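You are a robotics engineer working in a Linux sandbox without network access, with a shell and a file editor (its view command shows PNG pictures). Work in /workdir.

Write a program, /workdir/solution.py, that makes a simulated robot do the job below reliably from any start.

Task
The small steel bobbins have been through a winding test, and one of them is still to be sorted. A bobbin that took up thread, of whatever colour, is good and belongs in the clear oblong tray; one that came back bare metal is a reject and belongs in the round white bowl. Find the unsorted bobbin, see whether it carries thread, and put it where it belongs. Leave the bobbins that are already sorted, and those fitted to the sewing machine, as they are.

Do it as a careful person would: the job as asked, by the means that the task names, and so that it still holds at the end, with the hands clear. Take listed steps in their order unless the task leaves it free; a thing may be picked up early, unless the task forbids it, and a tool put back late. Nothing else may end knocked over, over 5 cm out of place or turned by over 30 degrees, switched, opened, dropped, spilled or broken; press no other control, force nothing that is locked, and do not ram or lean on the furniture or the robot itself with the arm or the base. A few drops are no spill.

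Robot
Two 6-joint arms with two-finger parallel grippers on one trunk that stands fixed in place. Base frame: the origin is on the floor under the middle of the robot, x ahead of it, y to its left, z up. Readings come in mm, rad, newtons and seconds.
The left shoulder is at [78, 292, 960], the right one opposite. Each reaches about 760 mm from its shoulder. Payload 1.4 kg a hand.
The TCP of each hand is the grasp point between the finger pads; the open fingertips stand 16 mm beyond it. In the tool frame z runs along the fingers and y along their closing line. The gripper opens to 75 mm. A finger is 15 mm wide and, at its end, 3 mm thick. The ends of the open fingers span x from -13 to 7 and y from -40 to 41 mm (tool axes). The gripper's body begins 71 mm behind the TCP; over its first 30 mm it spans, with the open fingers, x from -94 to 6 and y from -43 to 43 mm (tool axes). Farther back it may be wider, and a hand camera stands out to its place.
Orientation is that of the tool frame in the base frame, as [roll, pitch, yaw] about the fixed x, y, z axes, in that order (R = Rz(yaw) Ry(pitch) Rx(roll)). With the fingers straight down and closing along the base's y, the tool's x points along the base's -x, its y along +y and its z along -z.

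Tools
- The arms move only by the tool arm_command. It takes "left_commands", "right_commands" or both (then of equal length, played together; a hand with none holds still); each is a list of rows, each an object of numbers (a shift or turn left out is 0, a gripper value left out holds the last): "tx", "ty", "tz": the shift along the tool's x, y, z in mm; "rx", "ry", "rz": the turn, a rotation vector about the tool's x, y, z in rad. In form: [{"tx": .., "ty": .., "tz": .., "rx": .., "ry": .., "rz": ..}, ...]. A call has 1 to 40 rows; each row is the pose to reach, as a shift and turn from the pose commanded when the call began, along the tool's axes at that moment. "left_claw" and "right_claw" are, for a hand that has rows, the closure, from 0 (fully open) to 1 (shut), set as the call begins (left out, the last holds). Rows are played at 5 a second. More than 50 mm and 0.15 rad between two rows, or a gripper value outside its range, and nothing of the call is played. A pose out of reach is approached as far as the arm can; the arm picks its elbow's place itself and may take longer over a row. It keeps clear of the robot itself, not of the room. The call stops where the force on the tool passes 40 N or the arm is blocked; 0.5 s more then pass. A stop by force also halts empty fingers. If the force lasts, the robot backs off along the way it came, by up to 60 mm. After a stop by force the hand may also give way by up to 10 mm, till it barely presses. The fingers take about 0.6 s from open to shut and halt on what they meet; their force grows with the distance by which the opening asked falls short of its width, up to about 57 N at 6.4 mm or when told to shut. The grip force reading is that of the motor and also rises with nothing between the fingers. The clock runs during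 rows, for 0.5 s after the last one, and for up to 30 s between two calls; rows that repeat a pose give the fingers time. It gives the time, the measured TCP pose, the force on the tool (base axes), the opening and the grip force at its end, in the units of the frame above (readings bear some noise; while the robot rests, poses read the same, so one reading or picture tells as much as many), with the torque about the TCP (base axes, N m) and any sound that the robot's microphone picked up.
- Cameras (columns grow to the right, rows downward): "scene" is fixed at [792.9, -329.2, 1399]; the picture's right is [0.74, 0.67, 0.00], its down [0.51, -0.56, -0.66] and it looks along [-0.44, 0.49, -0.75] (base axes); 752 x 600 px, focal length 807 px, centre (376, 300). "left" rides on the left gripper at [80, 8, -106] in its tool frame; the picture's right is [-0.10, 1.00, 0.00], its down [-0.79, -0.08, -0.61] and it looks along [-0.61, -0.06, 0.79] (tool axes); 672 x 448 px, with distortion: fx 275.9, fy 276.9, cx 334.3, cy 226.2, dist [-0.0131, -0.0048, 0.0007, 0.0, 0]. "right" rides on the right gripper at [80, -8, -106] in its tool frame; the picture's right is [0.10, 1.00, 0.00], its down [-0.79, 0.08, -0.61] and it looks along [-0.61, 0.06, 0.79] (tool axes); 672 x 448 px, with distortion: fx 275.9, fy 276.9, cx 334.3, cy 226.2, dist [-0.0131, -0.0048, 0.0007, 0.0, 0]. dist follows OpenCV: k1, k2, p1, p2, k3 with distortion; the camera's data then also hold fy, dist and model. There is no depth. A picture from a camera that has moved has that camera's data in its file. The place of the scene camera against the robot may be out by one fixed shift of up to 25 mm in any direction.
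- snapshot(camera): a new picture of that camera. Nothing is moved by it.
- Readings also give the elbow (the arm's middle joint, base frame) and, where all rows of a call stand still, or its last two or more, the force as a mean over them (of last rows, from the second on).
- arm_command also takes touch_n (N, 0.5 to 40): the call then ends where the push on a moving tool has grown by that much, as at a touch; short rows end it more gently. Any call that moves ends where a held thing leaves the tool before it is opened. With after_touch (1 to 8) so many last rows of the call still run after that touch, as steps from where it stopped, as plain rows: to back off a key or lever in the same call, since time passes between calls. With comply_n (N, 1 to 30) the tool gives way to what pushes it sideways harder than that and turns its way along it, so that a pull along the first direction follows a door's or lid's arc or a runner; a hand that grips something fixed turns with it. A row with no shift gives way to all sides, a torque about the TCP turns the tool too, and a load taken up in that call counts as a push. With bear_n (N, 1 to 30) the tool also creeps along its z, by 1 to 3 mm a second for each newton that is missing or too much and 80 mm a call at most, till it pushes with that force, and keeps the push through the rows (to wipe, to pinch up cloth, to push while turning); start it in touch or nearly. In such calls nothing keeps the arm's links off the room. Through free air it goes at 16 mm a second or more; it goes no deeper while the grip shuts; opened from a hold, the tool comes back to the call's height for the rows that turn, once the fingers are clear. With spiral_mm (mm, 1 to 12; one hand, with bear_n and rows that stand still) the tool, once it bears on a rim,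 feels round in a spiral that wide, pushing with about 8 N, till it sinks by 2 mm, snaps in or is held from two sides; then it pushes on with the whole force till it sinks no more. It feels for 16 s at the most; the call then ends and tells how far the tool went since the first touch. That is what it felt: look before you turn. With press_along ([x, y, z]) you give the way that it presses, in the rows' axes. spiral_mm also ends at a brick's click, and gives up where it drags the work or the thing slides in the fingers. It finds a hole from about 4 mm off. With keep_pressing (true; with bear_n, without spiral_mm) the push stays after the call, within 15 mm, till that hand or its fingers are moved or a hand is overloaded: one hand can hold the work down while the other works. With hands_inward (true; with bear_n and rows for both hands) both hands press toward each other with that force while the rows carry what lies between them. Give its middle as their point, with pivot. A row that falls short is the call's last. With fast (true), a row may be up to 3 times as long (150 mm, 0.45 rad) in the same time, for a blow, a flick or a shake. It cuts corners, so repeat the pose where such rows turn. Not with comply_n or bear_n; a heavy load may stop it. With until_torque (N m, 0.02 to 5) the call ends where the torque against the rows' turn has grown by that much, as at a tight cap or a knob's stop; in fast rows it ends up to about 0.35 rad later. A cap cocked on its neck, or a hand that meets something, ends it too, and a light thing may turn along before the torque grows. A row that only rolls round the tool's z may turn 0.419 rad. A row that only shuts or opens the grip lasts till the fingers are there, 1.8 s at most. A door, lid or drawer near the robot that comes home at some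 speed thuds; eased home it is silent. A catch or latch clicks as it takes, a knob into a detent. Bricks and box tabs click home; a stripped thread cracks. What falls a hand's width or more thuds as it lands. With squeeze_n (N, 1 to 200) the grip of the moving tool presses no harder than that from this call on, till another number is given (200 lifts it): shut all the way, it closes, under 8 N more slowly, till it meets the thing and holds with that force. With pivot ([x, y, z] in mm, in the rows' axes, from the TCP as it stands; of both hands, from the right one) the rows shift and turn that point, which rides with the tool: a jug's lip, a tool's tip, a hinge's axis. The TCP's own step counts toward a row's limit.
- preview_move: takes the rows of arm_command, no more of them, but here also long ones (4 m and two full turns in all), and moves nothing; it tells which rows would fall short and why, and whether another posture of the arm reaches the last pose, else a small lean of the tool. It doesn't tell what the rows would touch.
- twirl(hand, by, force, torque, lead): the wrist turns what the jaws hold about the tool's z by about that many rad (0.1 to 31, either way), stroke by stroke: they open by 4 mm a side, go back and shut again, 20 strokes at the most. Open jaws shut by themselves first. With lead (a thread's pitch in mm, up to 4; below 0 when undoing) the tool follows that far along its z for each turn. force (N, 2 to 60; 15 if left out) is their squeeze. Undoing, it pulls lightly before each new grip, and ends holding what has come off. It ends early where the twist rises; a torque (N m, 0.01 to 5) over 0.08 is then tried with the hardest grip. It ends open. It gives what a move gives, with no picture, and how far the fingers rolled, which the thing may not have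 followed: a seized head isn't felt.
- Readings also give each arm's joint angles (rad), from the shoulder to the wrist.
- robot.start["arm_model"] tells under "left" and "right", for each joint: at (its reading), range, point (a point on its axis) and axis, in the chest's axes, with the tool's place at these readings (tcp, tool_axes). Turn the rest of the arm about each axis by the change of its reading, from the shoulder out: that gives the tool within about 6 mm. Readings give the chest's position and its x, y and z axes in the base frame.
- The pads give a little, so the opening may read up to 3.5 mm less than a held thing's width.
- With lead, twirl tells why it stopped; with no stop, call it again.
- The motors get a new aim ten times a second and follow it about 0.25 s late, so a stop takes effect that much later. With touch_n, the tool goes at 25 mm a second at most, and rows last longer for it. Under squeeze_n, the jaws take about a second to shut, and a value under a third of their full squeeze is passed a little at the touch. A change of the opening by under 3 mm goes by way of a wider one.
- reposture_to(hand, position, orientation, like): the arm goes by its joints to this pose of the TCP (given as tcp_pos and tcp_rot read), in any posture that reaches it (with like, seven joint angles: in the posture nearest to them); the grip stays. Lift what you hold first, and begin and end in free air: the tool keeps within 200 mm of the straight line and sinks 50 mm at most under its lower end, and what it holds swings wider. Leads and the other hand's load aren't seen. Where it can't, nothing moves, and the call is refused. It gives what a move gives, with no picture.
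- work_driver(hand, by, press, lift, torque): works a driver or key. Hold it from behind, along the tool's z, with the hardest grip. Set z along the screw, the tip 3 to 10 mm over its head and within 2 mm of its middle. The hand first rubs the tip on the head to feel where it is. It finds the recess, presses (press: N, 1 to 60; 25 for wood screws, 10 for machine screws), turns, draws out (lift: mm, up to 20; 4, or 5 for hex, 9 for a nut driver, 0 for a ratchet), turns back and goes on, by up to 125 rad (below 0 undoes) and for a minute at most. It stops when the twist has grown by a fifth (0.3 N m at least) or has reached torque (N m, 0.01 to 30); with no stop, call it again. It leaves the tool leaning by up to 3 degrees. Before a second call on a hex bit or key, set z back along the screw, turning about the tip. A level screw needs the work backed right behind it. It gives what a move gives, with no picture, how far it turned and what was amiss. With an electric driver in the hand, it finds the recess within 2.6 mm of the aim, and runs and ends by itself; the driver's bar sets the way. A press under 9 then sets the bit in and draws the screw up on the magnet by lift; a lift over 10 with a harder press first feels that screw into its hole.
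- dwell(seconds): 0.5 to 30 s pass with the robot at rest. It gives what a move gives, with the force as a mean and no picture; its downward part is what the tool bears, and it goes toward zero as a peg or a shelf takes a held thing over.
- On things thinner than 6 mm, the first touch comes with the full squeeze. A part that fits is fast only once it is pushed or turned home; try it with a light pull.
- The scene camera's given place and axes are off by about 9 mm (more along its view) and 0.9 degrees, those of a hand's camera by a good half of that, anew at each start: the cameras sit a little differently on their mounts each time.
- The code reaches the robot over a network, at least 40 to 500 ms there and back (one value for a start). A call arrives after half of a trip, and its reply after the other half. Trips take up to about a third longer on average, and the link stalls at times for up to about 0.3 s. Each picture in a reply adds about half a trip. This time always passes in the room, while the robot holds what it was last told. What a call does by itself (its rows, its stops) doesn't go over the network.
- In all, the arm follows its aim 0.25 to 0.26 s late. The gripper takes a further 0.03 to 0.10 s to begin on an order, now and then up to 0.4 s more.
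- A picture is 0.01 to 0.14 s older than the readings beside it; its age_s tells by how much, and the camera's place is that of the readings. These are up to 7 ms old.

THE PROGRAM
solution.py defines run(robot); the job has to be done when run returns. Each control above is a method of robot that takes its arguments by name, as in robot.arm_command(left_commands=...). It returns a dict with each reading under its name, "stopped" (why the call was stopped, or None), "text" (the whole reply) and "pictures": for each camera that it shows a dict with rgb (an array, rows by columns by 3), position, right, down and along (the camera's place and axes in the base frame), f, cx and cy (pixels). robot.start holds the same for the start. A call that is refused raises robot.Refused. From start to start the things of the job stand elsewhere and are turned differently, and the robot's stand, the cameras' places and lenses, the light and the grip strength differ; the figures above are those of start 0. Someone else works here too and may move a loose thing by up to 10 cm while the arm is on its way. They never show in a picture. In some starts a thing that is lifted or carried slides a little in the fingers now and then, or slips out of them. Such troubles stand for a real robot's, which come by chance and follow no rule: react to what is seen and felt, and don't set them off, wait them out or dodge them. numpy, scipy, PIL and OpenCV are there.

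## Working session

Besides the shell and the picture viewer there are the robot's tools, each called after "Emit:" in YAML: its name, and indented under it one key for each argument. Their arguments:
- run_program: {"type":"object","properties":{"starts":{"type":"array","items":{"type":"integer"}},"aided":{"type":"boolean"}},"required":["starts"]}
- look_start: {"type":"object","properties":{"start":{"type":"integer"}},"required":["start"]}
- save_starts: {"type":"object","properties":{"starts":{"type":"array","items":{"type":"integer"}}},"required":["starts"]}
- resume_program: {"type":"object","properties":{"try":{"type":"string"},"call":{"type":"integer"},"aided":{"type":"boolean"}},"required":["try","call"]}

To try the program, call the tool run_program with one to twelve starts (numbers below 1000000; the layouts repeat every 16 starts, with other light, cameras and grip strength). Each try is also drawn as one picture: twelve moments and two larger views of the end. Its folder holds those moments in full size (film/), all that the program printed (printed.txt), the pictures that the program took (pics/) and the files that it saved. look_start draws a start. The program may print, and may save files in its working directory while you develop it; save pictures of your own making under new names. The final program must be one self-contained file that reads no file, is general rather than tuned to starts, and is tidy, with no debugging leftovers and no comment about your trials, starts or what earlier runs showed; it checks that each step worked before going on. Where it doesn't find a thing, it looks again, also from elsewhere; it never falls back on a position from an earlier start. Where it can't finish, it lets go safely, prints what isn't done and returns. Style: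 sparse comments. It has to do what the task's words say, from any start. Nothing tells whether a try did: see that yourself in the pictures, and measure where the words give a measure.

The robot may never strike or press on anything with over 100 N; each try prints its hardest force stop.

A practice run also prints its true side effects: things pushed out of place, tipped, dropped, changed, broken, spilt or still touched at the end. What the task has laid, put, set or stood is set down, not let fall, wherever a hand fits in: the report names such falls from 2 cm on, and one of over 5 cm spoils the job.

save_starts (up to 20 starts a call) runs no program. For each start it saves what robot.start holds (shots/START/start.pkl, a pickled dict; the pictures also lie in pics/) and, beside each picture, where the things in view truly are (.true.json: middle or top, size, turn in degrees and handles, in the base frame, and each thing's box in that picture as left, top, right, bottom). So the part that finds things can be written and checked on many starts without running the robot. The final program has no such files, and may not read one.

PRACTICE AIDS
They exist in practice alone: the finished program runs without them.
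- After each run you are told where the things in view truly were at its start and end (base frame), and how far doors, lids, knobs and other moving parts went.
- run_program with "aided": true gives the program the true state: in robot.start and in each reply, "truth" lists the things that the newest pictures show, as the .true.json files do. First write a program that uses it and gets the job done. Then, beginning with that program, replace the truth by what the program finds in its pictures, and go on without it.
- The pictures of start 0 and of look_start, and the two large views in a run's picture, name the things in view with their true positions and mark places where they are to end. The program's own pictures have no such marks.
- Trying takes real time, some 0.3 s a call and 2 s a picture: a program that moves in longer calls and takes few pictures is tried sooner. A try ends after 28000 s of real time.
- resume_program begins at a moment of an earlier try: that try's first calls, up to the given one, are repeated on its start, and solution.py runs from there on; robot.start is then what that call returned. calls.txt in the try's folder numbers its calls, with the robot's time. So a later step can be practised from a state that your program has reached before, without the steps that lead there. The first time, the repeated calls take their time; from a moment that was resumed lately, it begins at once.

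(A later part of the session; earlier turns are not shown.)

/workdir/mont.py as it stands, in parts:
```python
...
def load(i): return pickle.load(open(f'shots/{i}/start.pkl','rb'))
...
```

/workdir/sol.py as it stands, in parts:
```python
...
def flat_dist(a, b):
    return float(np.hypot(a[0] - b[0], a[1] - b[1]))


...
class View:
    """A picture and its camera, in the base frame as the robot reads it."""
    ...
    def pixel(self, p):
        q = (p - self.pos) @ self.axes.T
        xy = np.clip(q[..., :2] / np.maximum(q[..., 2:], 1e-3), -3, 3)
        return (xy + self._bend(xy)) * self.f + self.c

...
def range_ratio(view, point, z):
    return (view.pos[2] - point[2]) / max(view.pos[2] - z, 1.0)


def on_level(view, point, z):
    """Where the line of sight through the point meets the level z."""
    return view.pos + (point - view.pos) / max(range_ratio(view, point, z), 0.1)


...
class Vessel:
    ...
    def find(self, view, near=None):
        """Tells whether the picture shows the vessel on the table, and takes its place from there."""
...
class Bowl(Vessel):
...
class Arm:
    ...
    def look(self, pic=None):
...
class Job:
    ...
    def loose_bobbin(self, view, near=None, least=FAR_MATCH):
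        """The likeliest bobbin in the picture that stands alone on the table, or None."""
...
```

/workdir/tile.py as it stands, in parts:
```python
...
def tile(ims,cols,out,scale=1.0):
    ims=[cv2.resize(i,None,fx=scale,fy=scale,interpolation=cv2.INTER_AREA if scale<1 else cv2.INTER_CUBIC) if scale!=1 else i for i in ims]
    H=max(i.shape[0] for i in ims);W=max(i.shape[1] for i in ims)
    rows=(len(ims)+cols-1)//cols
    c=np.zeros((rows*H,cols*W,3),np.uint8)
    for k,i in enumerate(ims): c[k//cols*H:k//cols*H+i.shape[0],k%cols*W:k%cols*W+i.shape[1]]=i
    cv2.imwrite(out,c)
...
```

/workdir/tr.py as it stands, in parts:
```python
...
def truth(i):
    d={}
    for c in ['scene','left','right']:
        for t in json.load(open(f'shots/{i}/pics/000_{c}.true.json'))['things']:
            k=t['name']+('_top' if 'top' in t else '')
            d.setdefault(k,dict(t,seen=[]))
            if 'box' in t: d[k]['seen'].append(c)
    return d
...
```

```bash
cd /workdir && cat p5.py; cat dbg.py
```

```text
class Job:
    def __init__(self, robot):
        self.robot = robot
        self.arms = [Arm(robot, side) for side in ARM_FOOT]
        self.bowl, self.tray, self.goal = Bowl(), Tray(), None
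        self.bowl_seen_by, self.origin = None, None
        self.doubted = []

    def scene(self):
        return View(self.robot.snapshot(camera="scene")["pictures"]["scene"])

    def other(self, arm):
        return next(a for a in self.arms if a is not arm)

    def lookouts(self, arms=None):
        """Ever more pictures of the table, from the hands and at last from the fixed camera."""
        for arm in arms or sorted(self.arms, key=lambda a: -a.pos[0]):
            self.other(arm).park()
            for x, y, height, tilt in LOOKOUTS:
                point = np.array([x, y * np.sign(ARM_FOOT[arm.side][1]), TABLE_Z + height])
                arm.rise(130)
                arm.move(point, stance(arm.side, point, tilt))
                yield arm.look()
            arm.park()
        yield self.scene()

    def seek(self, vessel, views, arms=None):
        if not any(vessel.find(view) for view in itertools.chain(views, self.lookouts(arms))):
            raise Hopeless(f"the {vessel.name} was not found")

    def loose_bobbin(self, view, near=None, least=FAR_MATCH):
        """The likeliest bobbin in the picture that stands alone on the table, or None."""
        best, best_score = None, 0.0
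        for point, clutter in small_things(view, WORK_AREA if near is None else area_around(near, 190)):
            if min(flat_dist(point, foot) for foot in ARM_FOOT.values()) > 760:
                continue
            fit = examine(view, point)
            if fit.match < 0.6 and clutter < 0.2 and fit.stands_clear():
                fit = max(fit, examine_on_rims(view, point), key=lambda f: f.match)
            match = fit.match - 0.25 * sum(flat_dist(point, p) < 25 for p in self.doubted)
            if match > least and fit.stands_clear() and match - clutter > best_score:
                bowl = Bowl()
                if not (bowl.find(view, point) and bowl.covers(on_level(view, point, bowl.floor()[2]))):
                    best, best_score = fit, match - clutter
            if best_score > 0.65:
                break
        return best

    def seek_bobbin(self, views):
        for view in views:
            fit = self.loose_bobbin(view)
            if fit:
                return on_level(view, fit.centre, TABLE_Z + foot_depth(fit.axis)), fit.axis
        return None

    def reaches(self, arm, vessel):
        """Whether this is the hand to set the bobbin down in the vessel."""
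        own, others = [plan_release(a.side, vessel.floor())[0] for a in (arm, self.other(arm))]
        return own <= EASY_TILT + 3 or own <= min(others, vessel.most_tilt)

    def choose(self, centre, axis):
        """The arm and tool axes for the grasp, if possible of a hand that also reaches the vessel."""
        vessel, options = self.goal or self.bowl, []
        for arm in self.arms:
            direct, tilt = self.reaches(arm, vessel), plan_release(arm.side, vessel.floor())[0]
            plan = plan_grasp(arm.side, centre, axis, self.bowl, min(tilt, EASY_TILT) if direct else LEAST_TILT)
            if plan:
                options.append((plan[0] + (0.3 * tilt if direct else RELAY_COST), arm, plan[1]))
        if not options:
            raise Setback("no hand gets at the bobbin")
        return min(options, key=lambda option: option[0])[1:]

    def survey(self, arm, vessel, height=70.0):
        """A picture from above the vessel that shows it, or None."""
        tilt = min(plan_release(arm.side, vessel.floor())[0], MOST_TILT)
        rot = stance(arm.side, vessel.floor(), tilt)
        self.other(arm).park()
        arm.rise(100)
        above = np.r_[vessel.floor()[:2], TABLE_Z + self.bowl.height + height]
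        arm.go(arm.within_reach(above, rot, EASY_STRETCH), rot, opening=WIDE)
        view = arm.look()
        return view if vessel.find(view, vessel.centre) else None

    def home_in(self, centre, axis):
        """Brings a hand above the bobbin, and follows it if it has been moved."""
        for _ in range(5):
            arm, rot = self.choose(centre, axis)
            self.other(arm).park()
            arm.rise(100)
            above = np.r_[grasp_tcp(centre, axis, rot)[:2], TABLE_Z + 120]
            arm.go(arm.within_reach(above, rot), rot, opening=WIDE)
            view = arm.look()
            fit = self.loose_bobbin(view, centre, CLOSE_MATCH)
            if fit is None:
                raise Setback("no bobbin under the hand")
            was, centre, axis = centre, fit.centre, fit.axis
            if self.bowl.find(view, self.bowl.centre):
                self.bowl_seen_by = arm
            elif self.bowl_seen_by is not arm and flat_dist(self.bowl.centre, centre) < 230:
                self.bowl_seen_by = arm
                self.survey(arm, self.bowl)
                continue
            best, rot = self.choose(centre, axis)
            if best is arm and flat_dist(was, centre) < 45:
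                return arm, rot, fit
        raise Setback("the bobbin does not stay put")

    @staticmethod
    def track(arm, last):
        fit = examine(arm.look(), last.centre, last.axis, CLOSE_RANGES, 9.0)
        if fit.match < CLOSE_MATCH or np.linalg.norm(fit.centre - last.centre) > 16:
            raise Setback("the bobbin is no longer where it was")
        return fit

    def approach(self, centre, axis):
        """Lowers an open hand to just above the bobbin; gives the arm and two close looks."""
        self.doubted.append(centre)
        arm, rot, fit = self.home_in(centre, axis)
        self.doubted.pop()
        arm.go(grasp_tcp(fit.centre, fit.axis, rot) + 55 * UP, rot)
        upper = self.track(arm, fit)
        arm.grip(NARROW)
        arm.settle(grasp_tcp(upper.centre, upper.axis, arm.attitude) + 20 * UP, within=4.0)
        return arm, [upper, self.track(arm, upper)]

    def judge(self, arm, fits):
        """Settles where the bobbin belongs; tells whether the hand may go on to grasp it."""
        evidence = sum(map(thread_evidence, fits))
        if abs(evidence) < 0.2:
            raise Setback("it is not plain whether the bobbin carries thread")
        if evidence < 0:
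            self.goal = self.bowl
        elif self.goal is not self.tray:
            arm.rise(120)
            self.prepare_tray(fits[-1].centre)
            return False
        return True

    def prepare_tray(self, bobbin):
        self.seek(self.tray, [self.scene()])
        arm = min(self.arms, key=lambda a: flat_dist(ARM_FOOT[a.side], self.tray.centre))
        view = self.survey(arm, self.tray, 130) or self.survey(arm, self.tray, 170)
        if view is None or not self.tray.choose_place(view):
            raise Setback("no free place shows in the tray")
        if self.tray.covers(bobbin):
            self.doubted += [bobbin] * 3
            raise Setback("that bobbin is sorted already")
        if not self.reaches(arm, self.tray):
            raise Hopeless("the bobbin carries thread, but the tray is out of reach")
        self.goal = self.tray

    def grasp(self, arm, fit):
        for _ in range(3):
            arm.go(grasp_tcp(fit.centre, fit.axis, arm.attitude), stride=8.0, may_touch=True)
            fit = self.track(arm, fit)
            miss = grasp_tcp(fit.centre, fit.axis, arm.rot) - arm.pos
            if abs(miss @ ahead_of(arm.rot)) < 2.5 and abs(miss @ arm.rot[:, 1]) < 5 and miss[2] > -2.5:
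                break
            if miss[2] > 0:
                arm.go(arm.pos + miss + 8 * UP)
        else:
            raise Setback("the fingers do not come round the bobbin")
        self.origin = fit.centre - foot_depth(fit.axis) * UP
        load = (fit.centre - arm.pos) @ arm.rot * [1, 0, 1], fit.axis @ arm.rot
        arm.grip(0.0, squeeze_n=SQUEEZE)
        if not LEAST_HELD < arm.opening < 2 * BOBBIN_R + 4:
            raise Setback("the fingers missed the bobbin")
        arm.load = load
        arm.go(arm.within_reach(arm.over(self.origin, arm.attitude, CARRY), arm.attitude), stride=12.0)

    def relay(self, arm):
        """Sets the bobbin down on a free spot between the arms, for the other hand to take."""
        bowl = self.bowl.centre
        spots = [np.array([x, y, self.origin[2]]) for x in (460, 490, 520) for y in range(-60, 91, 30)]
        spots = [s for s in spots if flat_dist(s, bowl) > 125]
        spots.sort(key=lambda s: flat_dist(s, arm.pos) + 3 * max(170 - flat_dist(s, bowl), 0) + 3 * abs(s[1]))
        least_tilt = arm.tilt() - 8
        for spot in spots[:6]:
            rot = plan_release(arm.side, spot, least_tilt=least_tilt)[1]
            arm.go(arm.over(spot, rot, CARRY), rot, stride=20.0)
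            view = arm.look()
            self.bowl.find(view, self.bowl.centre)
            room = self.bowl.gap(hand_balls(arm.over(spot, rot), rot, NARROW), spot[2]) > 15
            if room and clear_table(view, spot, 28):
                arm.set_down(spot)
                return
        raise Setback("no free spot between the arms")

    def deliver(self, arm):
        """Sets the bobbin down in its vessel; tells whether this hand reached it."""
        vessel, least_tilt, close = self.goal, arm.tilt() - 8, False
        for _ in range(6):
            if not self.reaches(arm, vessel):
                if not self.reaches(self.other(arm), vessel):
                    raise Hopeless(f"the {vessel.name} is out of reach")
                return False
            floor = vessel.floor()
            rot = plan_release(arm.side, floor, vessel.centre, least_tilt)[1]
            if close:
                arm.go(arm.over(floor, rot, self.bowl.height + 3), rot, stride=20.0)
            else:
                arm.rise(CARRY + 15)
                arm.go(arm.over(np.r_[floor[:2], self.origin[2]], rot, CARRY), rot, stride=20.0)
            if not vessel.find(arm.look(), vessel.centre):
                self.seek(vessel, [self.scene()], [arm])
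                close = False
                continue
            shift = flat_dist(floor, vessel.floor())
            if close and shift < 10:
                if vessel is self.tray and self.bowl.gap(hand_balls(arm.pos, rot, LOOSE), floor[2] + 40) < 5:
                    raise Hopeless("the bowl bars the way to the tray")
                arm.set_down(vessel.floor())
                return True
            close = shift < 40
        raise Setback(f"the {vessel.name} does not stay put")

    def arrived(self, arm):
        """Looks into the vessel for the bobbin."""
        vessel = self.goal
        if not self.reaches(arm, vessel):
            arm = self.other(arm)
        for height in (60, 90, 45):
            view = self.survey(arm, vessel, height)
            if view:
                point = vessel.floor() + BOBBIN_H / 2 * vessel.axis
                if (examine(view, point, vessel.axis, CLOSE_RANGES, 16.0).match > FAR_MATCH
                        or examine_on_rims(view, point + 5 * UP, (1.0,), 16.0).match > FAR_MATCH):
                    return True
        return False

    def attempt(self, views):
        """One pass from looking to letting go; tells whether the bobbin is where it belongs."""
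        bobbin = self.seek_bobbin(views)
        if bobbin is None and self.origin is not None and self.arrived(self.lowest()):
            return True
        bobbin = bobbin or self.seek_bobbin(self.lookouts())
        if bobbin is None:
            if not self.doubted:
                raise Hopeless("the unsorted bobbin was not found")
            self.doubted = []
            return False
        arm, fits = self.approach(*bobbin)
        if self.origin is None and not self.judge(arm, fits):
            return False
        self.grasp(arm, fits[-1])
        if self.deliver(arm):
            return self.arrived(arm)
        self.relay(arm)
        return False

    def lowest(self):
        return min(self.arms, key=lambda a: a.pos[2])

    def fresh_views(self):
        arm = self.lowest()
        arm.rise(120)
        yield arm.look()
        yield self.scene()

    def let_go(self):
        """Puts a held bobbin back where it was taken from, and lifts the open hands off the table."""
        for arm in self.arms:
            for _ in range(3):
                try:
                    if arm.load is not None:
                        rot = plan_release(arm.side, self.origin)[1]
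                        arm.rise(CARRY + 15)
                        arm.go(arm.over(self.origin, rot, CARRY), rot, stride=20.0)
                        arm.set_down(self.origin)
                    if arm.opening < LOOSE - 3:
                        arm.grip(LOOSE)
                    arm.rise(120)
                    break
                except Setback as setback:
                    print("While letting go:", setback)

    def work(self):
        pictures = self.robot.start["pictures"]
        views = [View(pictures["scene"])] + [arm.look(pictures[arm.side]) for arm in self.arms]
        self.seek(self.bowl, views)
        for _ in range(ROUNDS):
            try:
                if self.attempt(views):
                    return
            except Setback as setback:
                print("Looking again:", setback)
                self.let_go()
            views = self.fresh_views()
        raise Hopeless("the bobbin could not be put away")


def run(robot):
    job = Job(robot)
    try:
        job.work()
        print(f"Done: the bobbin is in the {job.goal.name}.")
    except (Hopeless, Setback) as problem:
        print("Not done:", problem)
        job.let_go()
    for arm in job.arms:
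        try:
            arm.park()
        except Setback as setback:
            print(f"The {arm.side} hand is not parked:", setback)


import pickle, time
_run = run
class Proxy:
    def __init__(s, robot):
        s._r = robot; s.start = robot.start; s.Refused = robot.Refused; s.n = 0
    def snapshot(s, camera):
        r = s._r.snapshot(camera=camera); s.n += 1
        print(f"  #{s.n} snap {camera}")
        return r
    def arm_command(s, **k):
        r = s._r.arm_command(**k); s.n += 1
        h = 'left' if 'left_commands' in k else 'right'
        extra = [f"{a}: {r[a]}" for a in r if not a.startswith(('left_', 'right_', 'chest', 'left joints', 'right joints')) and a not in ('text', 't', 'stopped', 'pictures', 'truth')]
        print(f"  #{s.n} {h[0]} t{r['t']} pos{r[h+'_tcp_pos']} F{r[h+'_force']} o{r[h+'_opening']}", r['stopped'] or '', *extra, r['text'][:200] if 'out of reach' in r['text'] else '', end='')
        return r
    def __getattr__(s, a): return getattr(s._r, a)
def _look(f):
    def g(*a, **k):
        r = f(*a, **k)
        if r is not None: print("   fit", f.__name__, r.centre.round(1), r.axis.round(3), round(r.match, 2), r.core)
        return r
    return g
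Job.track = staticmethod(_look(Job.track)); Job.loose_bobbin = _look(Job.loose_bobbin)
_mv = Arm.move
def _move(s, pos, *a, **k):
    try: return _mv(s, pos, *a, **k)
    finally: print(" err", (s.pos - pos).round(1), "tilt", round(s.tilt()))
Arm.move = _move
_fd = Vessel.find
def _find(s, *a, **k):
    r = _fd(s, *a, **k)
    print("   find", s.name, *((s.centre.round(1), s.axis[:2].round(2), s.floor().round(1)) if r else ('-',)))
    return r
Vessel.find = _find
_te = thread_evidence
def thread_evidence(fit):
    e = _te(fit); print("   evidence", round(e, 2)); return e
def _say(cls, name):
    f = getattr(cls, name)
    def g(*a, **k):
        print(">", name); return f(*a, **k)
    setattr(cls, name, g)
for _n in ("grasp", "deliver", "relay", "arrived", "let_go", "prepare_tray"): _say(Job, _n)
_say(Arm, "set_down")
def run(robot):
    import io, contextlib, traceback
    buf = io.StringIO()
    with contextlib.redirect_stdout(buf):
        try: _run(Proxy(robot))
        except Exception: print("CRASH", traceback.format_exc())
    open("full.txt", "w").write(buf.getvalue())
    print(" | ".join(l for l in buf.getvalue().splitlines() if l.startswith(("Look", "Done", "Not", "CRASH", "The ", "While"))))
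```

```bash
cd /workdir && cat t3.py mont.py tr.py tile.py; nproc; ls shots | wc -l; ls runs
```

```text
import cv2,sys,json,time
cv2.setNumThreads(1)
exec(open('vis.py').read()+open('main.py').read())
from mont import load
from tr import truth
from multiprocessing import Pool
class R: pass
def one(i):
    r=R();r.start=load(i);j=Job(r);T=truth(i);out=[]
    b=np.array(T['empty bobbin']['centre']);w=np.array(T['bead bowl']['centre'])
    for c in ['scene','left','right']:
        t=time.time()
        v=View(r.start['pictures'][c]) if c=='scene' else j.arms[c].look(r.start['pictures'][c])
        f=j.loose_bobbin(v);bo=find_bowl(v)
        out.append((i,c,c in T['empty bobbin']['seen'],f and round(flat_dist(on_level(v,f.centre,756),b)),f and round(f.match,2),c in T['bead bowl']['seen'],bo and round(flat_dist(on_level(v,bo[0],791),w)),time.time()-t))
    return out
if __name__=='__main__':
    o=[x for y in Pool(2).map(one,range(76)) for x in y]
    for c in ['scene','left','right']:
        q=[x for x in o if x[1]==c]
        print(c,'bobbin missed',[x[0] for x in q if x[2] and x[3] is None],'wrong',[(x[0],x[3],x[4]) for x in q if x[3] is not None and x[3]>60])
        print('   bowl missed',[x[0] for x in q if x[5] and x[6] is None],'wrong',[(x[0],x[6]) for x in q if x[6] is not None and x[6]>60],'time',np.mean([x[7] for x in q]).round(1),np.max([x[7] for x in q]).round(1))
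import pickle,cv2,numpy as np,sys
def load(i): return pickle.load(open(f'shots/{i}/start.pkl','rb'))
if __name__=='__main__':
  for cam in ['scene','left','right']:
    for b in range(4):
        ims=[]
        for i in range(b*4,b*4+4):
            im=load(i)['pictures'][cam]['rgb'][:,:,::-1].copy()
            cv2.putText(im,str(i),(10,30),0,1,(0,255,255),2)
            ims.append(im)
        cv2.imwrite(f'v/{cam}{b}.png',np.vstack([np.hstack(ims[:2]),np.hstack(ims[2:])]))
import json,pickle
def truth(i):
    d={}
    for c in ['scene','left','right']:
        for t in json.load(open(f'shots/{i}/pics/000_{c}.true.json'))['things']:
            k=t['name']+('_top' if 'top' in t else '')
            d.setdefault(k,dict(t,seen=[]))
            if 'box' in t: d[k]['seen'].append(c)
    return d
if __name__=='__main__':
  for i in range(16):
    s=pickle.load(open(f'shots/{i}/start.pkl','rb'))
    print('==',i,s['left_tcp_pos'],s['right_tcp_pos'],s['chest position'],s['pictures']['scene']['position'])
    for k,t in truth(i).items():
        if k in('thread tension knob','thread take-up lever','spindle cap','top thread bobbin'): continue
        print('   ',k,t.get('centre',t.get('top')),t.get('size'),t.get('yaw'),t.get('tilt'),t.get('foot_top_z'),''.join(c[0] for c in t['seen']))
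import sys,cv2,numpy as np
def tile(ims,cols,out,scale=1.0):
    ims=[cv2.resize(i,None,fx=scale,fy=scale,interpolation=cv2.INTER_AREA if scale<1 else cv2.INTER_CUBIC) if scale!=1 else i for i in ims]
    H=max(i.shape[0] for i in ims);W=max(i.shape[1] for i in ims)
    rows=(len(ims)+cols-1)//cols
    c=np.zeros((rows*H,cols*W,3),np.uint8)
    for k,i in enumerate(ims): c[k//cols*H:k//cols*H+i.shape[0],k%cols*W:k%cols*W+i.shape[1]]=i
    cv2.imwrite(out,c)
if __name__=='__main__':
    ims=[]
    for f in sys.argv[3:]:
        i=cv2.imread(f);cv2.putText(i,f.split('/')[-1][:-4],(5,20),0,.6,(0,0,255),2);ims.append(i)
    tile(ims,int(sys.argv[1]),'v/t.png',float(sys.argv[2]))
2
76
002_start0
003_start0
007_start0
008_start1
008_start11
008_start15
008_start3
008_start5
008_start7
009_start18
009_start20
009_start22
009_start24
009_start25
009_start26
009_start28
009_start29
009_start30
009_start32
010_start29
011_start22
011_start26
011_start29
011_start35
012_start17
012_start34
012_start36
012_start40
012_start45
```

Emit:
run_program:
  starts: [35,22,0]

```text
start 35: the program ran to its end; ended at 151 s after 57 calls; force stops 0; side effects: none; picture: runs/013_start35/film.png
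truly, at the start (base frame, mm): empty bobbin middle [551.0, 116.0, 756.0], turned 147.0 degrees; bead bowl top [498.0, -195.0, 754.0], turned -73.0 degrees; bead bowl middle [498.0, -195.0, 771.0], turned -73.0 degrees; thread tension knob middle [666.0, -350.0, 924.0], turned to 135.0 degrees (shut 0.0, open 270.0)
truly, at the end (base frame, mm): empty bobbin middle [494.0, -195.0, 760.0], turned 117.0 degrees; bead bowl top [498.0, -195.0, 754.0], turned -73.0 degrees; bead bowl middle [498.0, -195.0, 771.0], turned -73.0 degrees; thread tension knob middle [666.0, -350.0, 924.0], turned to 135.0 degrees (shut 0.0, open 270.0); spindle cap middle [667.0, -399.0, 925.0], turned -90.0 degrees; top thread bobbin middle [675.0, -399.0, 924.0], turned -90.0 degrees; sewing light button middle [684.0, -442.0, 930.0], slid to -0.0 (shut 0.0, open 2.0); start and stop button middle [671.0, -450.0, 854.0], slid to -0.0 (shut 0.0, open 2.0); marking chalk middle [648.0, 331.0, 753.0], turned -70.0 degrees
truly, parts that move: thread tension knob turns from 0 (shut) to 270 (open) degrees: 135 at the start, 135 to 135 on the way, 135 at the end; speed switch slides from 0 (shut) to 10 (open) mm: 0 at the start, 0 to 0 on the way, 0 at the end; sewing light button slides from 0 (shut) to 2 (open) mm: -0 at the start, -0 to -0 on the way, -0 at the end; start and stop button slides from 0 (shut) to 2 (open) mm: -0 at the start, -0 to -0 on the way, -0 at the end; bobbin cover slides from 0 (shut) to 34 (open) mm: 0 at the start, 0 to 0 on the way, 0 at the end; bobbin winder spindle turns from 0 (shut) to 360 (open) degrees: -0 at the start, -0 to -0 on the way, -0 at the end; thread take-up lever turns from 0 (shut) to 60 (open) degrees: 0 at the start, 0 to 0 on the way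, 0 at the end; needle bar slides from 0 (shut) to 15 (open) mm: 0.1 at the start, 0.1 to 0.1 on the way, 0.1 at the end
Done: the bobbin is in the bowl.

start 22: the program ran to its end; ended at 48 s after 26 calls; force stops 0; side effects: none; picture: runs/013_start22/film.png
truly, at the start (base frame, mm): empty bobbin middle [352.0, 151.0, 756.0], turned 149.0 degrees; bead bowl top [428.0, -192.0, 754.0], turned -52.0 degrees; bead bowl middle [428.0, -192.0, 771.0], turned -52.0 degrees; thread tension knob middle [616.0, -300.0, 924.0], turned to 135.0 degrees (shut 0.0, open 270.0); thread take-up lever middle [638.0, -283.0, 942.0], turned to 0.0 degrees (shut 0.0, open 60.0); spindle cap middle [617.0, -349.0, 925.0], turned -90.0 degrees; top thread bobbin middle [625.0, -349.0, 924.0], turned -90.0 degrees; bobbin cover middle [634.0, -270.0, 802.0], slid to 0.0 (shut 0.0, open 34.0); needle bar middle [670.0, -271.0, 854.0], slid to 0.1 (shut 0.0, open 15.0); dotted fabric piece middle [661.0, -236.0, 802.0]; floral fabric piece middle [662.0, -235.0, 800.0]; sewing light button middle [635.0, -392.0, 930.0], slid to -0.0 (shut 0.0, open 2.0); speed switch middle [628.0, -401.0, 905.0], slid to 0.0 (shut 0.0, open 10.0); start and stop button middle [621.0, -400.0, 854.0], slid to -0.0 (shut 0.0, open 2.0); presser foot middle [675.0, -271.0, 820.0], slid to 0.5 (shut 0.0, open 7.0); sewing machine middle [664.0, -321.0, 879.0], turned -90.0 degrees
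truly, at the end (base frame, mm): empty bobbin middle [430.0, -191.0, 760.0], turned 99.0 degrees; bead bowl top [428.0, -192.0, 754.0], turned -52.0 degrees; bead bowl middle [428.0, -192.0, 771.0], turned -52.0 degrees; spindle cap middle [617.0, -349.0, 925.0], turned -90.0 degrees; thread tension knob middle [616.0, -300.0, 924.0], turned to 135.0 degrees (shut 0.0, open 270.0); top thread bobbin middle [625.0, -349.0, 924.0], turned -90.0 degrees; speed switch middle [628.0, -401.0, 905.0], slid to 0.0 (shut 0.0, open 10.0); start and stop button middle [621.0, -400.0, 854.0], slid to -0.0 (shut 0.0, open 2.0); thread take-up lever middle [638.0, -283.0, 942.0], turned to 0.0 degrees (shut 0.0, open 60.0); marking chalk middle [598.0, 381.0, 753.0], turned -70.0 degrees; bobbin cover middle [634.0, -270.0, 802.0], slid to 0.0 (shut 0.0, open 34.0); sewing machine middle [664.0, -321.0, 879.0], turned -90.0 degrees; lint brush middle [591.0, -516.0, 754.0], turned -82.0 degrees; needle bar middle [670.0, -271.0, 854.0], slid to 0.1 (shut 0.0, open 15.0); presser foot middle [675.0, -271.0, 820.0], slid to 0.5 (shut 0.0, open 7.0); dotted fabric piece middle [661.0, -236.0, 802.0]
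truly, parts that move: thread tension knob turns from 0 (shut) to 270 (open) degrees: 135 at the start, 135 to 135 on the way, 135 at the end; thread take-up lever turns from 0 (shut) to 60 (open) degrees: 0 at the start, 0 to 0 on the way, 0 at the end; bobbin cover slides from 0 (shut) to 34 (open) mm: 0 at the start, 0 to 0 on the way, 0 at the end; needle bar slides from 0 (shut) to 15 (open) mm: 0.1 at the start, 0.1 to 0.1 on the way, 0.1 at the end; sewing light button slides from 0 (shut) to 2 (open) mm: -0 at the start, -0 to -0 on the way, -0 at the end; speed switch slides from 0 (shut) to 10 (open) mm: 0 at the start, 0 to 0 on the way, 0 at the end; start and stop button slides from 0 (shut) to 2 (open) mm: -0 at the start, -0 to -0 on the way, -0 at the end; presser foot slides from 0 (shut) to 7 (open) mm: 0.5 at the start, 0.5 to 0.5 on the way, 0.5 at the end
Done: the bobbin is in the bowl.

start 0: the program ran to its end; ended at 63 s after 26 calls; force stops 0; side effects: none; picture: runs/013_start0/film.png
truly, at the start (base frame, mm): empty bobbin middle [428.0, 101.0, 756.0], turned -45.0 degrees; bead bowl top [576.0, -81.0, 754.0], turned 51.0 degrees; bead bowl middle [576.0, -81.0, 771.0], turned 51.0 degrees; thimble middle [650.0, 290.0, 760.0], turned -90.0 degrees; thread tension knob middle [666.0, -300.0, 924.0], turned to 135.0 degrees (shut 0.0, open 270.0); marking chalk middle [648.0, 381.0, 753.0], turned -70.0 degrees; thread take-up lever middle [688.0, -283.0, 942.0], turned to 0.0 degrees (shut 0.0, open 60.0); spindle cap middle [667.0, -349.0, 925.0], turned -90.0 degrees; top thread bobbin middle [675.0, -349.0, 924.0], turned -90.0 degrees; bobbin cover middle [684.0, -270.0, 802.0], slid to 0.0 (shut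 0.0, open 34.0)
truly, at the end (base frame, mm): empty bobbin middle [580.0, -83.0, 760.0], turned -70.0 degrees; bead bowl top [578.0, -83.0, 754.0], turned 51.0 degrees; thread tension knob middle [666.0, -300.0, 924.0], turned to 135.0 degrees (shut 0.0, open 270.0); top thread bobbin middle [675.0, -349.0, 924.0], turned -90.0 degrees; start and stop button middle [671.0, -400.0, 854.0], slid to -0.0 (shut 0.0, open 2.0); thread take-up lever middle [688.0, -283.0, 942.0], turned to 0.0 degrees (shut 0.0, open 60.0); marking chalk middle [648.0, 381.0, 753.0], turned -70.0 degrees; thimble middle [650.0, 290.0, 760.0], turned -90.0 degrees
truly, parts that move: thread tension knob turns from 0 (shut) to 270 (open) degrees: 135 at the start, 135 to 135 on the way, 135 at the end; thread take-up lever turns from 0 (shut) to 60 (open) degrees: 0 at the start, 0 to 0 on the way, 0 at the end; bobbin cover slides from 0 (shut) to 34 (open) mm: 0 at the start, 0 to 0 on the way, 0 at the end; needle bar slides from 0 (shut) to 15 (open) mm: 0.1 at the start, 0.1 to 0.1 on the way, 0.1 at the end; presser foot slides from 0 (shut) to 7 (open) mm: 0.5 at the start, 0.5 to 0.5 on the way, 0.5 at the end; presser foot lever turns from 0 (shut) to 75 (open) degrees: -0 at the start, -0 to -0 on the way, -0 at the end; start and stop button slides from 0 (shut) to 2 (open) mm: -0 at the start, -0 to -0 on the way, -0 at the end
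Done: the bobbin is in the bowl.
```

```bash
cd /workdir && cat runs/013_start35/full.txt; cat runs/013_start0/full.txt
```

```text
   find bowl [ 511.7 -204.5  836.5] [ 0.07 -0.02] [ 509.2 -203.8  799.6]
   find bowl -
   fit loose_bobbin [543.8 125.8 762.4] [0.007 0.003 1.   ] 0.77 3.45
  #1 r t5.8 pos[270.4, -362.5, 973.2] F[1.3, 0.2, 1.2] o75.3   err [ 0.4 -2.5  3.2] tilt 5
  #2 l t10.1 pos[535.1, 130.8, 873.7] F[-5.9, 2.8, 0.4] o75.1   err [-3.4  0.2  3.7] tilt 22
  #3 snap left
   find bowl -
   fit loose_bobbin [549.  114.4 749.9] [0.023 0.004 1.   ] 0.88 3.45
   find bowl [ 485.9 -205.5  787.5] [0.04 0.05] [ 484.5 -207.3  750.6]
  #4 l t25.8 pos[544.4, 117.4, 811.5] F[-7.2, 3.4, 1.2] o75.1   err [-2.3  2.1 -7.1] tilt 22
  #5 snap left
   fit track [550.5 115.6 751.5] [0.04  0.011 0.999] 0.87 3.45
  #6 l t28.6 pos[547.3, 117.2, 815.2] F[-1.2, 0.6, 0.6] o41.8   err [ 2.9 -0.2  3.7] tilt 21
  #7 l t30.3 pos[548.9, 116.5, 783.9] F[-6.7, 1.8, 1.6] o41.8   err [ 0.5  0.2 -1.4] tilt 21
  #8 snap left
   fit track [551.8 117.  751.7] [0.029 0.021 0.999] 0.9 3.45
   evidence -0.81
   evidence -1.01
> grasp
  #9 l t34.1 pos[551.9, 116.9, 767.3] F[-0.1, -0.3, 1.9] o41.8   err [ 2.2 -0.8  1.9] tilt 21
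  #10 snap left
   fit track [552.3 118.6 752.2] [0.04  0.018 0.999] 0.81 3.45
  #11 l t36.8 pos[553.8, 116.7, 770.4] F[-9.1, 3.6, 1.2] o20.8   err [ 1.9 -0.2  3.1] tilt 21
  #12 l t39.0 pos[554.3, 117.2, 825.5] F[-0.8, -0.6, -2.5] o19.3   err [ 1.8 -1.2 -1.8] tilt 21
> deliver
> relay
  #13 l t41.7 pos[520.2, -1.7, 830.5] F[-6.1, 3.8, 0.5] o19.3   err [ 0.2 -1.7  3.2] tilt 22
  #14 snap left
   find bowl [ 489.1 -192.3  790.8] [0.02 0.02] [ 488.3 -193.   753.8]
> set_down
  #15 l t45.4 pos[521.4, 0.8, 777.8] F[0.1, 0.5, 0.8] o19.3   err [1.4 0.8 2.5] tilt 22
  #16 l t46.8 pos[518.3, 0.6, 772.6] F[4.8, -2.6, -0.4] o19.3   err [-1.7  0.6 -1.7] tilt 22
  #17 l t48.2 pos[521.9, -0.3, 772.2] F[-4.2, 2.4, 2.1] o19.3   err [ 1.9 -0.3  3.1] tilt 22
  #18 l t49.7 pos[521.9, -1.1, 770.8] F[4.2, -3.1, 3.1] o19.3   err [ 1.9 -1.1  3.6] tilt 22
  #19 l t51.2 pos[521.9, -1.0, 770.9] F[-5.4, 3.3, 0.8] o19.3   err [ 1.9 -1.   3.6] tilt 22
  #20 l t52.6 pos[521.8, -1.2, 770.7] F[-4.3, 2.4, 1.3] o19.3   err [ 1.8 -1.2  4.8] tilt 22
  #21 l t54.5 pos[522.2, -0.8, 770.8] F[-1.3, 0.9, 0.2] o27.2   err [0.4 0.4 0.1] tilt 23
  #22 l t56.7 pos[523.0, -1.2, 838.3] F[0.6, -0.4, -1.2] o27.2   err [ 0.8 -0.4 -2.5] tilt 23
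  #23 l t58.6 pos[522.9, -0.4, 871.3] F[-1.5, 0.6, -2.5] o27.2   err [-0.1  0.8  1.3] tilt 23
  #24 snap left
   find bowl [ 491.3 -196.6  789.4] [0.05 0.02] [ 489.5 -197.5  752.4]
   fit loose_bobbin [518.   -1.4 751.7] [0.022 0.01  1.   ] 0.87 3.45
  #25 l t65.8 pos[273.8, 362.4, 974.4] F[1.3, 0.7, 1.1] o27.2   err [3.8 2.4 4.4] tilt 5
  #26 r t70.0 pos[513.2, 1.0, 865.8] F[3.2, 0.9, 0.3] o75.3   err [-0.6  2.3 -4.2] tilt 22
  #27 snap right
   find bowl -
   fit loose_bobbin [511.6  -3.5 748.8] [ 0.048 -0.004  0.999] 0.84 3.45
   find bowl -
  #28 r t89.8 pos[489.8, -193.1, 862.5] F[9.1, 2.1, -0.4] o75.3   err [ 1.5 -0.1  1.5] tilt 22
  #29 snap right
   find bowl [ 493.2 -195.9  783.2] [-0.01 -0.04] [ 493.5 -194.4  746.2]
  #30 r t94.1 pos[507.3, -4.3, 871.8] F[-11.6, -8.2, -2.5] o75.3   err [-2.3  0.6  1.8] tilt 22
  #31 snap right
   find bowl -
   fit loose_bobbin [512.5  -3.9 748.3] [ 0.042 -0.003  0.999] 0.86 3.45
   find bowl -
  #32 r t108.1 pos[510.2, -4.5, 816.8] F[-3.7, -2.0, 1.6] o75.3   err [-0.2  0.8 -0.2] tilt 22
  #33 snap right
   fit track [515.5  -6.  749. ] [ 0.048 -0.004  0.999] 0.9 3.45
  #34 r t110.8 pos[509.5, -3.9, 816.3] F[2.8, 2.6, 0.3] o41.9   err [-0.7  0.6 -0.5] tilt 22
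  #35 r t112.7 pos[511.7, -6.9, 781.3] F[0.0, 1.1, 2.0] o41.9   err [-1.8  0.5 -1.4] tilt 22
  #36 snap right
   fit track [517.3  -6.5 749.8] [ 0.052 -0.     0.999] 0.91 3.45
> grasp
  #37 r t115.4 pos[516.9, -6.9, 766.3] F[-1.4, 0.0, 1.8] o41.9   err [1.7 1.  2.7] tilt 22
  #38 snap right
   fit track [518.   -6.  749.8] [ 0.053 -0.009  0.999] 0.84 3.45
  #39 r t117.8 pos[516.0, -6.3, 765.6] F[-3.3, -2.6, 0.9] o41.9   err [0.  1.1 2. ] tilt 22
  #40 snap right
   fit track [517.6  -5.4 750.1] [ 0.054 -0.006  0.999] 0.84 3.45
  #41 r t120.5 pos[515.0, -5.6, 764.8] F[-2.4, -1.7, -0.6] o21.1   err [-1.   0.7 -0.8] tilt 22
  #42 r t123.0 pos[516.7, -6.4, 823.2] F[-0.8, 0.0, -1.8] o19.5   err [ 0.6  0.1 -2.4] tilt 22
> deliver
  #43 r t126.2 pos[493.0, -194.0, 827.3] F[4.6, 1.9, -0.6] o19.5   err [1.2 0.8 1.7] tilt 22
  #44 snap right
   find bowl [ 494.7 -196.1  782.2] [-0.04 -0.04] [ 496.3 -194.4  745.3]
  #45 r t128.8 pos[493.7, -195.2, 810.5] F[0.3, 0.5, 1.8] o19.5   err [-0.9 -0.4  0. ] tilt 22
  #46 snap right
   find bowl [ 495.4 -195.5  784.5] [0.06 0.01] [ 493.  -195.8  747.6]
> set_down
  #47 r t131.8 pos[489.3, -196.6, 774.7] F[-3.6, -1.0, 0.9] o19.5   err [-1.9 -0.4 -2.1] tilt 22
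  #48 r t133.3 pos[491.2, -196.4, 771.0] F[-1.1, 0.4, 0.2] o19.5   err [-0.  -0.2 -0.2] tilt 22
  #49 r t134.7 pos[490.8, -196.2, 767.6] F[-0.8, 0.5, 1.2] o19.5   err [-0.4 -0.   0.1] tilt 22
  #50 r t136.2 pos[491.6, -195.8, 767.2] F[0.8, 1.1, 3.0] o19.5   err [0.4 0.4 3.1] tilt 22
  #51 r t138.0 pos[491.1, -195.5, 767.4] F[0.8, 0.6, -0.1] o27.6   err [-0.5  0.3  0.2] tilt 22
  #52 r t140.3 pos[492.8, -195.7, 838.1] F[0.0, 1.4, -2.6] o27.6   err [ 1.7 -0.2  0.7] tilt 22
> arrived
  #53 r t141.7 pos[493.1, -195.4, 850.9] F[0.0, 0.5, -2.2] o27.6   err [0.3 0.3 0.9] tilt 22
  #54 r t143.7 pos[493.2, -195.4, 851.6] F[-4.4, -1.6, 1.0] o74.6   err [0.2 0.4 0.6] tilt 22
  #55 snap right
   find bowl [ 493.3 -195.3  783.1] [-0.01 -0.04] [ 493.5 -193.7  746.1]
Done: the bobbin is in the bowl.
  #56 r t147.6 pos[493.4, -194.9, 881.1] F[-0.3, 0.4, -1.6] o74.6   err [0.2 0.5 1.1] tilt 22
  #57 r t150.9 pos[271.1, -362.7, 972.8] F[3.2, 0.1, 1.4] o74.6   err [ 1.1 -2.7  2.8] tilt 5
   find bowl [591.7 -84.4 803.4] [ 0.01 -0.01] [591.5 -84.1 766.4]
   find bowl [591.5 -84.1 802.5] [ 0.01 -0.01] [591.2 -83.6 765.5]
   fit loose_bobbin [433.8 106.7 747.4] [-0.016  0.013  1.   ] 0.87 3.45
  #1 l t9.2 pos[271.9, 362.8, 972.3] F[4.4, 1.0, 1.2] o75.1   err [1.9 2.8 2.3] tilt 5
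  #2 r t12.7 pos[440.7, 98.7, 872.4] F[-2.0, -2.6, 0.9] o75.0   err [5.1 0.5 2.4] tilt 27
  #3 snap right
   find bowl -
   fit loose_bobbin [427.2 113.6 760.2] [-0.035 -0.012  0.999] 0.85 3.45
   find bowl -
  #4 r t23.0 pos[422.0, 110.8, 827.7] F[-0.5, -0.5, 1.4] o75.0   err [-2.5  0.2 -1.2] tilt 27
  #5 snap right
   fit track [425.1 114.  760.8] [-0.027 -0.007  1.   ] 0.84 3.45
  #6 r t25.5 pos[420.3, 109.1, 823.3] F[2.1, 1.2, -0.8] o42.1   err [-1.7 -1.7 -4.4] tilt 27
  #7 r t27.1 pos[420.9, 110.3, 793.6] F[4.0, 3.9, 0.0] o42.1   err [-1.6 -0.7 -0.9] tilt 27
  #8 snap right
   fit track [425.  113.3 761. ] [-0.028  0.002  1.   ] 0.87 3.45
   evidence -0.76
   evidence -0.8
> grasp
  #9 r t31.2 pos[422.0, 109.7, 774.9] F[-0.9, 0.5, 2.9] o42.1   err [-0.4 -0.6  0.2] tilt 27
  #10 snap right
   fit track [424.5 112.4 761.6] [-0.026 -0.003  1.   ] 0.82 3.45
  #11 r t34.1 pos[421.3, 110.2, 774.7] F[-2.1, -2.4, 0.6] o19.4   err [-0.7  0.5 -0.2] tilt 27
  #12 r t36.4 pos[421.6, 109.0, 831.3] F[-0.9, -1.4, -2.7] o19.4   err [-0.5 -0.6 -3.6] tilt 27
> deliver
  #13 r t40.2 pos[589.7, -84.2, 845.5] F[-11.0, -4.0, 0.0] o19.4   err [ 1.7  1.3 10.6] tilt 27
  #14 snap right
   find bowl [576.2 -76.  792.7] [-0.05 -0.  ] [578.2 -75.8 755.7]
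  #15 r t42.9 pos[573.1, -77.6, 811.9] F[-4.4, -1.7, 0.4] o19.4   err [-2.1 -0.5 -7. ] tilt 25
  #16 snap right
   find bowl [575.7 -72.5 793.4] [-0.02  0.02] [576.5 -73.2 756.4]
> set_down
  #17 r t45.5 pos[572.6, -75.8, 782.3] F[-2.4, -0.4, 0.5] o19.4   err [-0.9 -1.3 -1.2] tilt 25
  #18 r t46.8 pos[572.5, -75.0, 776.7] F[-1.3, -1.2, 2.3] o19.4   err [-1.  -0.5 -2.1] tilt 25
  #19 r t48.1 pos[573.2, -74.8, 775.4] F[-3.6, -1.9, 1.7] o19.4   err [-0.3 -0.3  2.2] tilt 25
  #20 r t49.5 pos[575.2, -73.9, 775.0] F[2.4, 0.2, 3.6] o19.4   err [1.7 0.6 3.1] tilt 25
  #21 r t51.2 pos[575.5, -74.1, 776.1] F[1.9, 1.2, 0.0] o26.8   err [ 0.3 -0.2  1.1] tilt 25
  #22 r t53.5 pos[576.1, -74.3, 844.3] F[6.2, 2.1, -1.8] o26.8   err [ 0.6 -0.2 -1.8] tilt 25
> arrived
  #23 r t54.9 pos[569.6, -76.4, 848.5] F[7.6, 3.1, -0.1] o75.0   err [-1.4 -0.8 -2.5] tilt 25
  #24 snap right
   find bowl [579.3 -75.1 794.4] [-0.02  0.01] [579.8 -75.4 757.4]
Done: the bobbin is in the bowl.
  #25 r t58.2 pos[570.9, -76.5, 885.3] F[-3.2, -1.6, -3.4] o75.0   err [ 1.3 -0.1  5.3] tilt 25
  #26 r t62.4 pos[273.3, -361.3, 973.0] F[0.9, 1.3, -0.2] o75.0   err [ 3.3 -1.3  3. ] tilt 5
```

View /workdir/runs/013_start35/film.png

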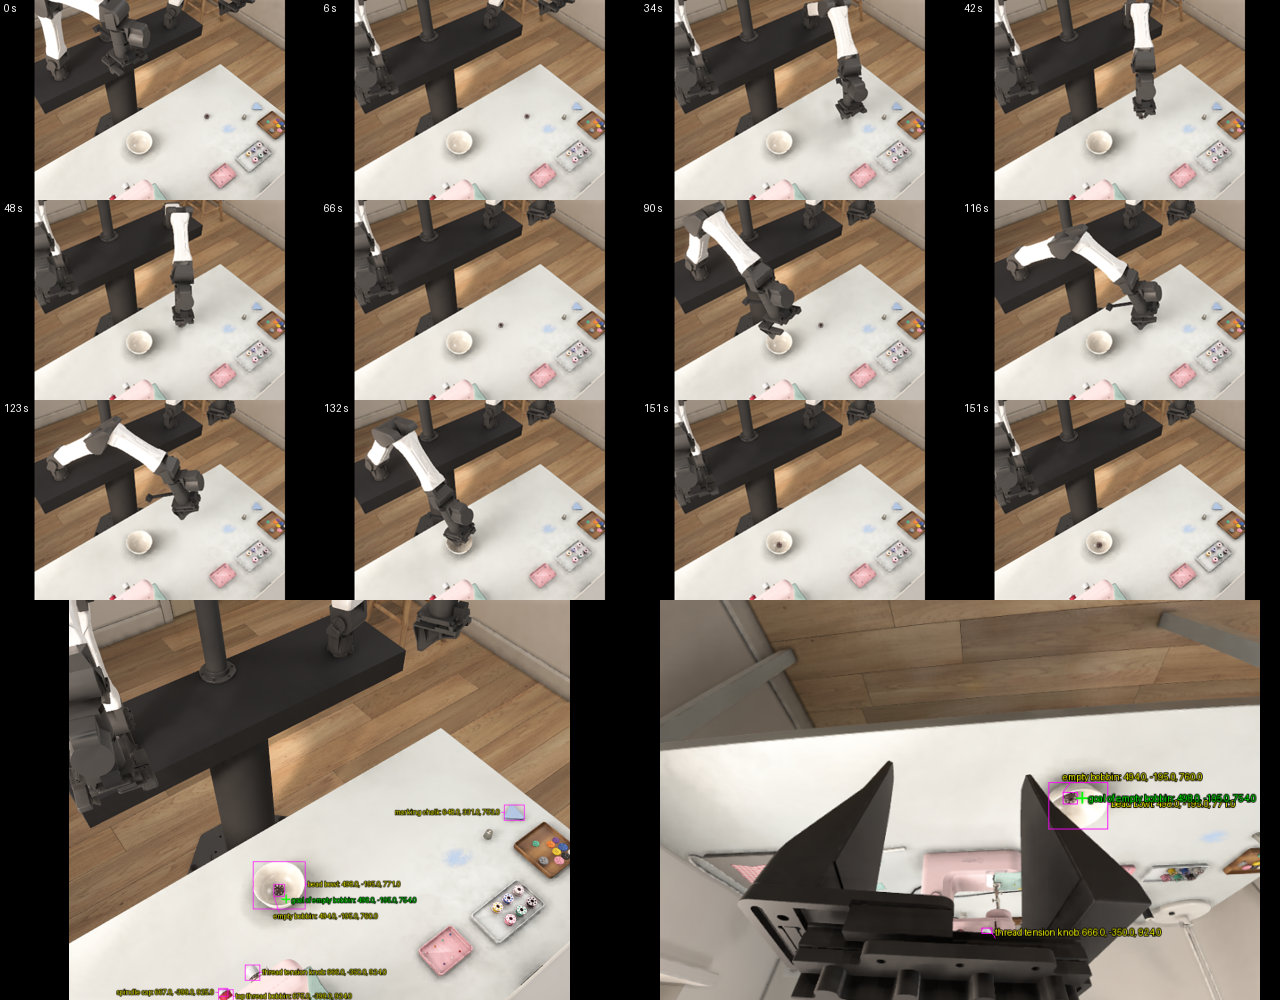

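```bash
cd /workdir && cp solution.py dev_ok2.py && export OMP_NUM_THREADS=1 OPENBLAS_NUM_THREADS=1 && cat > t13.py <<'E'
import cv2,sys,json,time,pickle
cv2.setNumThreads(1)
exec(open('sol.py').read())
from mont import load
from tr import truth
from multiprocessing import Pool
class R: pass
def one(i):
    r=R();r.start=load(i);j=Job(r);T=truth(i);out=[]
    b=np.array(T['empty bobbin']['centre']);w=np.array(T['bead bowl']['centre'])
    for c in ['scene','left','right']:
        t=time.time()
        v=View(r.start['pictures'][c]) if c=='scene' else j.arms[c=='right'].look(r.start['pictures'][c])
        f=j.loose_bobbin(v);bo=Bowl();ok=bo.find(v)
        out.append((i,c,c in T['empty bobbin']['seen'],f and round(flat_dist(on_level(v,f.centre,756),b)),f and round(f.match,2),c in T['bead bowl']['seen'],round(flat_dist(bo.centre,w)) if ok else None,time.time()-t, (bo.centre-w-[0,0,20]).round() if ok else None))
    return out
if __name__=='__main__':
    ids=[int(a) for a in sys.argv[1:]] or range(76)
    o=[x for y in Pool(2).map(one,ids) for x in y]
    pickle.dump(o,open('o13.pkl','wb'))
    for c in ['scene','left','right']:
        q=[x for x in o if x[1]==c]
        print(c,'bobbin missed',[x[0] for x in q if x[2] and x[3] is None],'wrong',[(x[0],x[3],x[4]) for x in q if x[3] is not None and x[3]>60])
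        print('   bowl missed',[x[0] for x in q if x[5] and x[6] is None],'wrong',[(x[0],x[6],x[8]) for x in q if x[6] is not None and x[6]>45],'time',np.mean([x[7] for x in q]).round(1),np.max([x[7] for x in q]).round(1))
        print('   matches',sorted(x[4] for x in q if x[4])[:12])
E
timeout 570 python3 t13.py $(seq 0 47)
```

```text
scene bobbin missed [] wrong []
   bowl missed [] wrong [(39, 48, array([ 16., -46.,  24.]))] time 3.4 16.1
   matches [0.55, 0.63, 0.7, 0.73, 0.76, 0.76, 0.77, 0.77, 0.77, 0.77, 0.78, 0.78]
left bobbin missed [5, 18, 37, 44] wrong [(26, 462, 0.41), (46, 323, 0.47), (47, 251, 0.71)]
   bowl missed [1, 2, 4, 9, 11, 17, 20, 21, 27, 30, 32, 33, 35, 36, 42, 43, 46] wrong [(3, 705, array([ 35., 704.,  -9.])), (18, 671, array([ 31., 670., -27.])), (26, 56, array([ 49.,  27., -26.])), (39, 65, array([-10.,  64., -32.])), (40, 685, array([ 34., 684.,  17.]))] time 3.0 6.2
   matches [0.41, 0.47, 0.65, 0.68, 0.7, 0.71, 0.75, 0.75, 0.75, 0.77, 0.77, 0.77]
right bobbin missed [17, 45] wrong [(1, 495, 0.41), (5, 310, 0.47), (11, 124, 0.51), (12, 233, 0.41), (19, 143, 0.49), (27, 168, 0.59), (31, 343, 0.42), (35, 280, 0.5), (37, 217, 0.54), (43, 155, 0.43), (47, 361, 0.43)]
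   bowl missed [17, 30, 35, 36] wrong [(46, 49, array([ 42.,  25., -59.]))] time 3.5 8.8
   matches [0.41, 0.41, 0.42, 0.43, 0.43, 0.47, 0.49, 0.5, 0.51, 0.54, 0.59, 0.72]
```

```bash
cd /workdir && export OMP_NUM_THREADS=1 OPENBLAS_NUM_THREADS=1 && cat > t14.py <<'E'
import cv2,sys,json,time,pickle
exec(open('sol.py').read())
from mont import load
from tr import truth
from tile import tile
class R: pass
ims=[]
for i,c in [(26,'left'),(46,'left'),(47,'left'),(1,'right'),(5,'right'),(11,'right'),(12,'right'),(19,'right'),(27,'right'),(31,'right'),(35,'right'),(37,'right'),(43,'right'),(47,'right')]:
    r=R();r.start=load(i);j=Job(r)
    v=j.arms[c=='right'].look(r.start['pictures'][c])
    f=j.loose_bobbin(v)
    uv=v.pixel(f.centre)
    print(i,c,f.centre.round(),f.axis.round(2),f.core,round(f.match,2),round(f.grain,2),round(range_ratio(v,f.centre,756),2),uv.round())
    im=cv2.getRectSubPix(v.rgb.astype(np.uint8)[:,:,::-1].copy(),(80,80),tuple(uv))
    im=cv2.resize(im,None,fx=3,fy=3,interpolation=cv2.INTER_CUBIC);cv2.putText(im,f'{i}{c[0]} {f.match:.2f}',(3,15),0,.5,(0,0,255),1)
    ims.append(im)
tile(ims,5,'v/t.png')
E
python3 t14.py
```

```text
26 left [641. -25. 827.] [-0.    0.02  1.  ] 3.45 0.41 2.04 0.81 [104. 343.]
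46 left [592. 252. 808.] [ 0.74  0.68 -0.01] 9.0 0.47 1.58 0.84 [428. 296.]
47 left [705. 360. 775.] [0.07 0.02 1.  ] 3.45 0.71 2.61 0.94 [305. 340.]
1 right [ 552. -362.  814.] [-0.21  0.98  0.01] 3.45 0.41 1.44 0.81 [132. 279.]
5 right [661. 384. 673.] [ 0.05 -0.03  1.  ] 3.45 0.47 2.36 1.23 [550. 284.]
11 right [707.  40. 763.] [0.16 0.05 0.99] 9.0 0.51 2.14 0.98 [381. 336.]
12 right [737.  20. 732.] [ 0.1  -0.06  0.99] 9.0 0.41 2.44 1.07 [390. 308.]
19 right [730. 344. 669.] [0.14 0.   0.99] 3.45 0.49 2.41 1.25 [515. 302.]
27 right [738. 394. 645.] [ 0.09 -0.07  0.99] 3.45 0.59 2.26 1.33 [514. 297.]
31 right [613. 351. 811.] [ 0.17 -0.01  0.99] 3.45 0.42 1.67 0.81 [594. 340.]
35 right [ 793. -102.  703.] [0. 0. 1.] 3.45 0.5 2.43 1.15 [328. 308.]
37 right [819. -41. 705.] [ 0.06 -0.05  1.  ] 9.0 0.54 2.52 1.16 [400. 331.]
43 right [664. 321. 697.] [ 0.1  -0.07  0.99] 3.45 0.43 2.01 1.17 [520. 289.]
47 right [ 601. -210.  823.] [-0.    0.01  1.  ] 3.45 0.43 1.95 0.79 [260. 314.]
```

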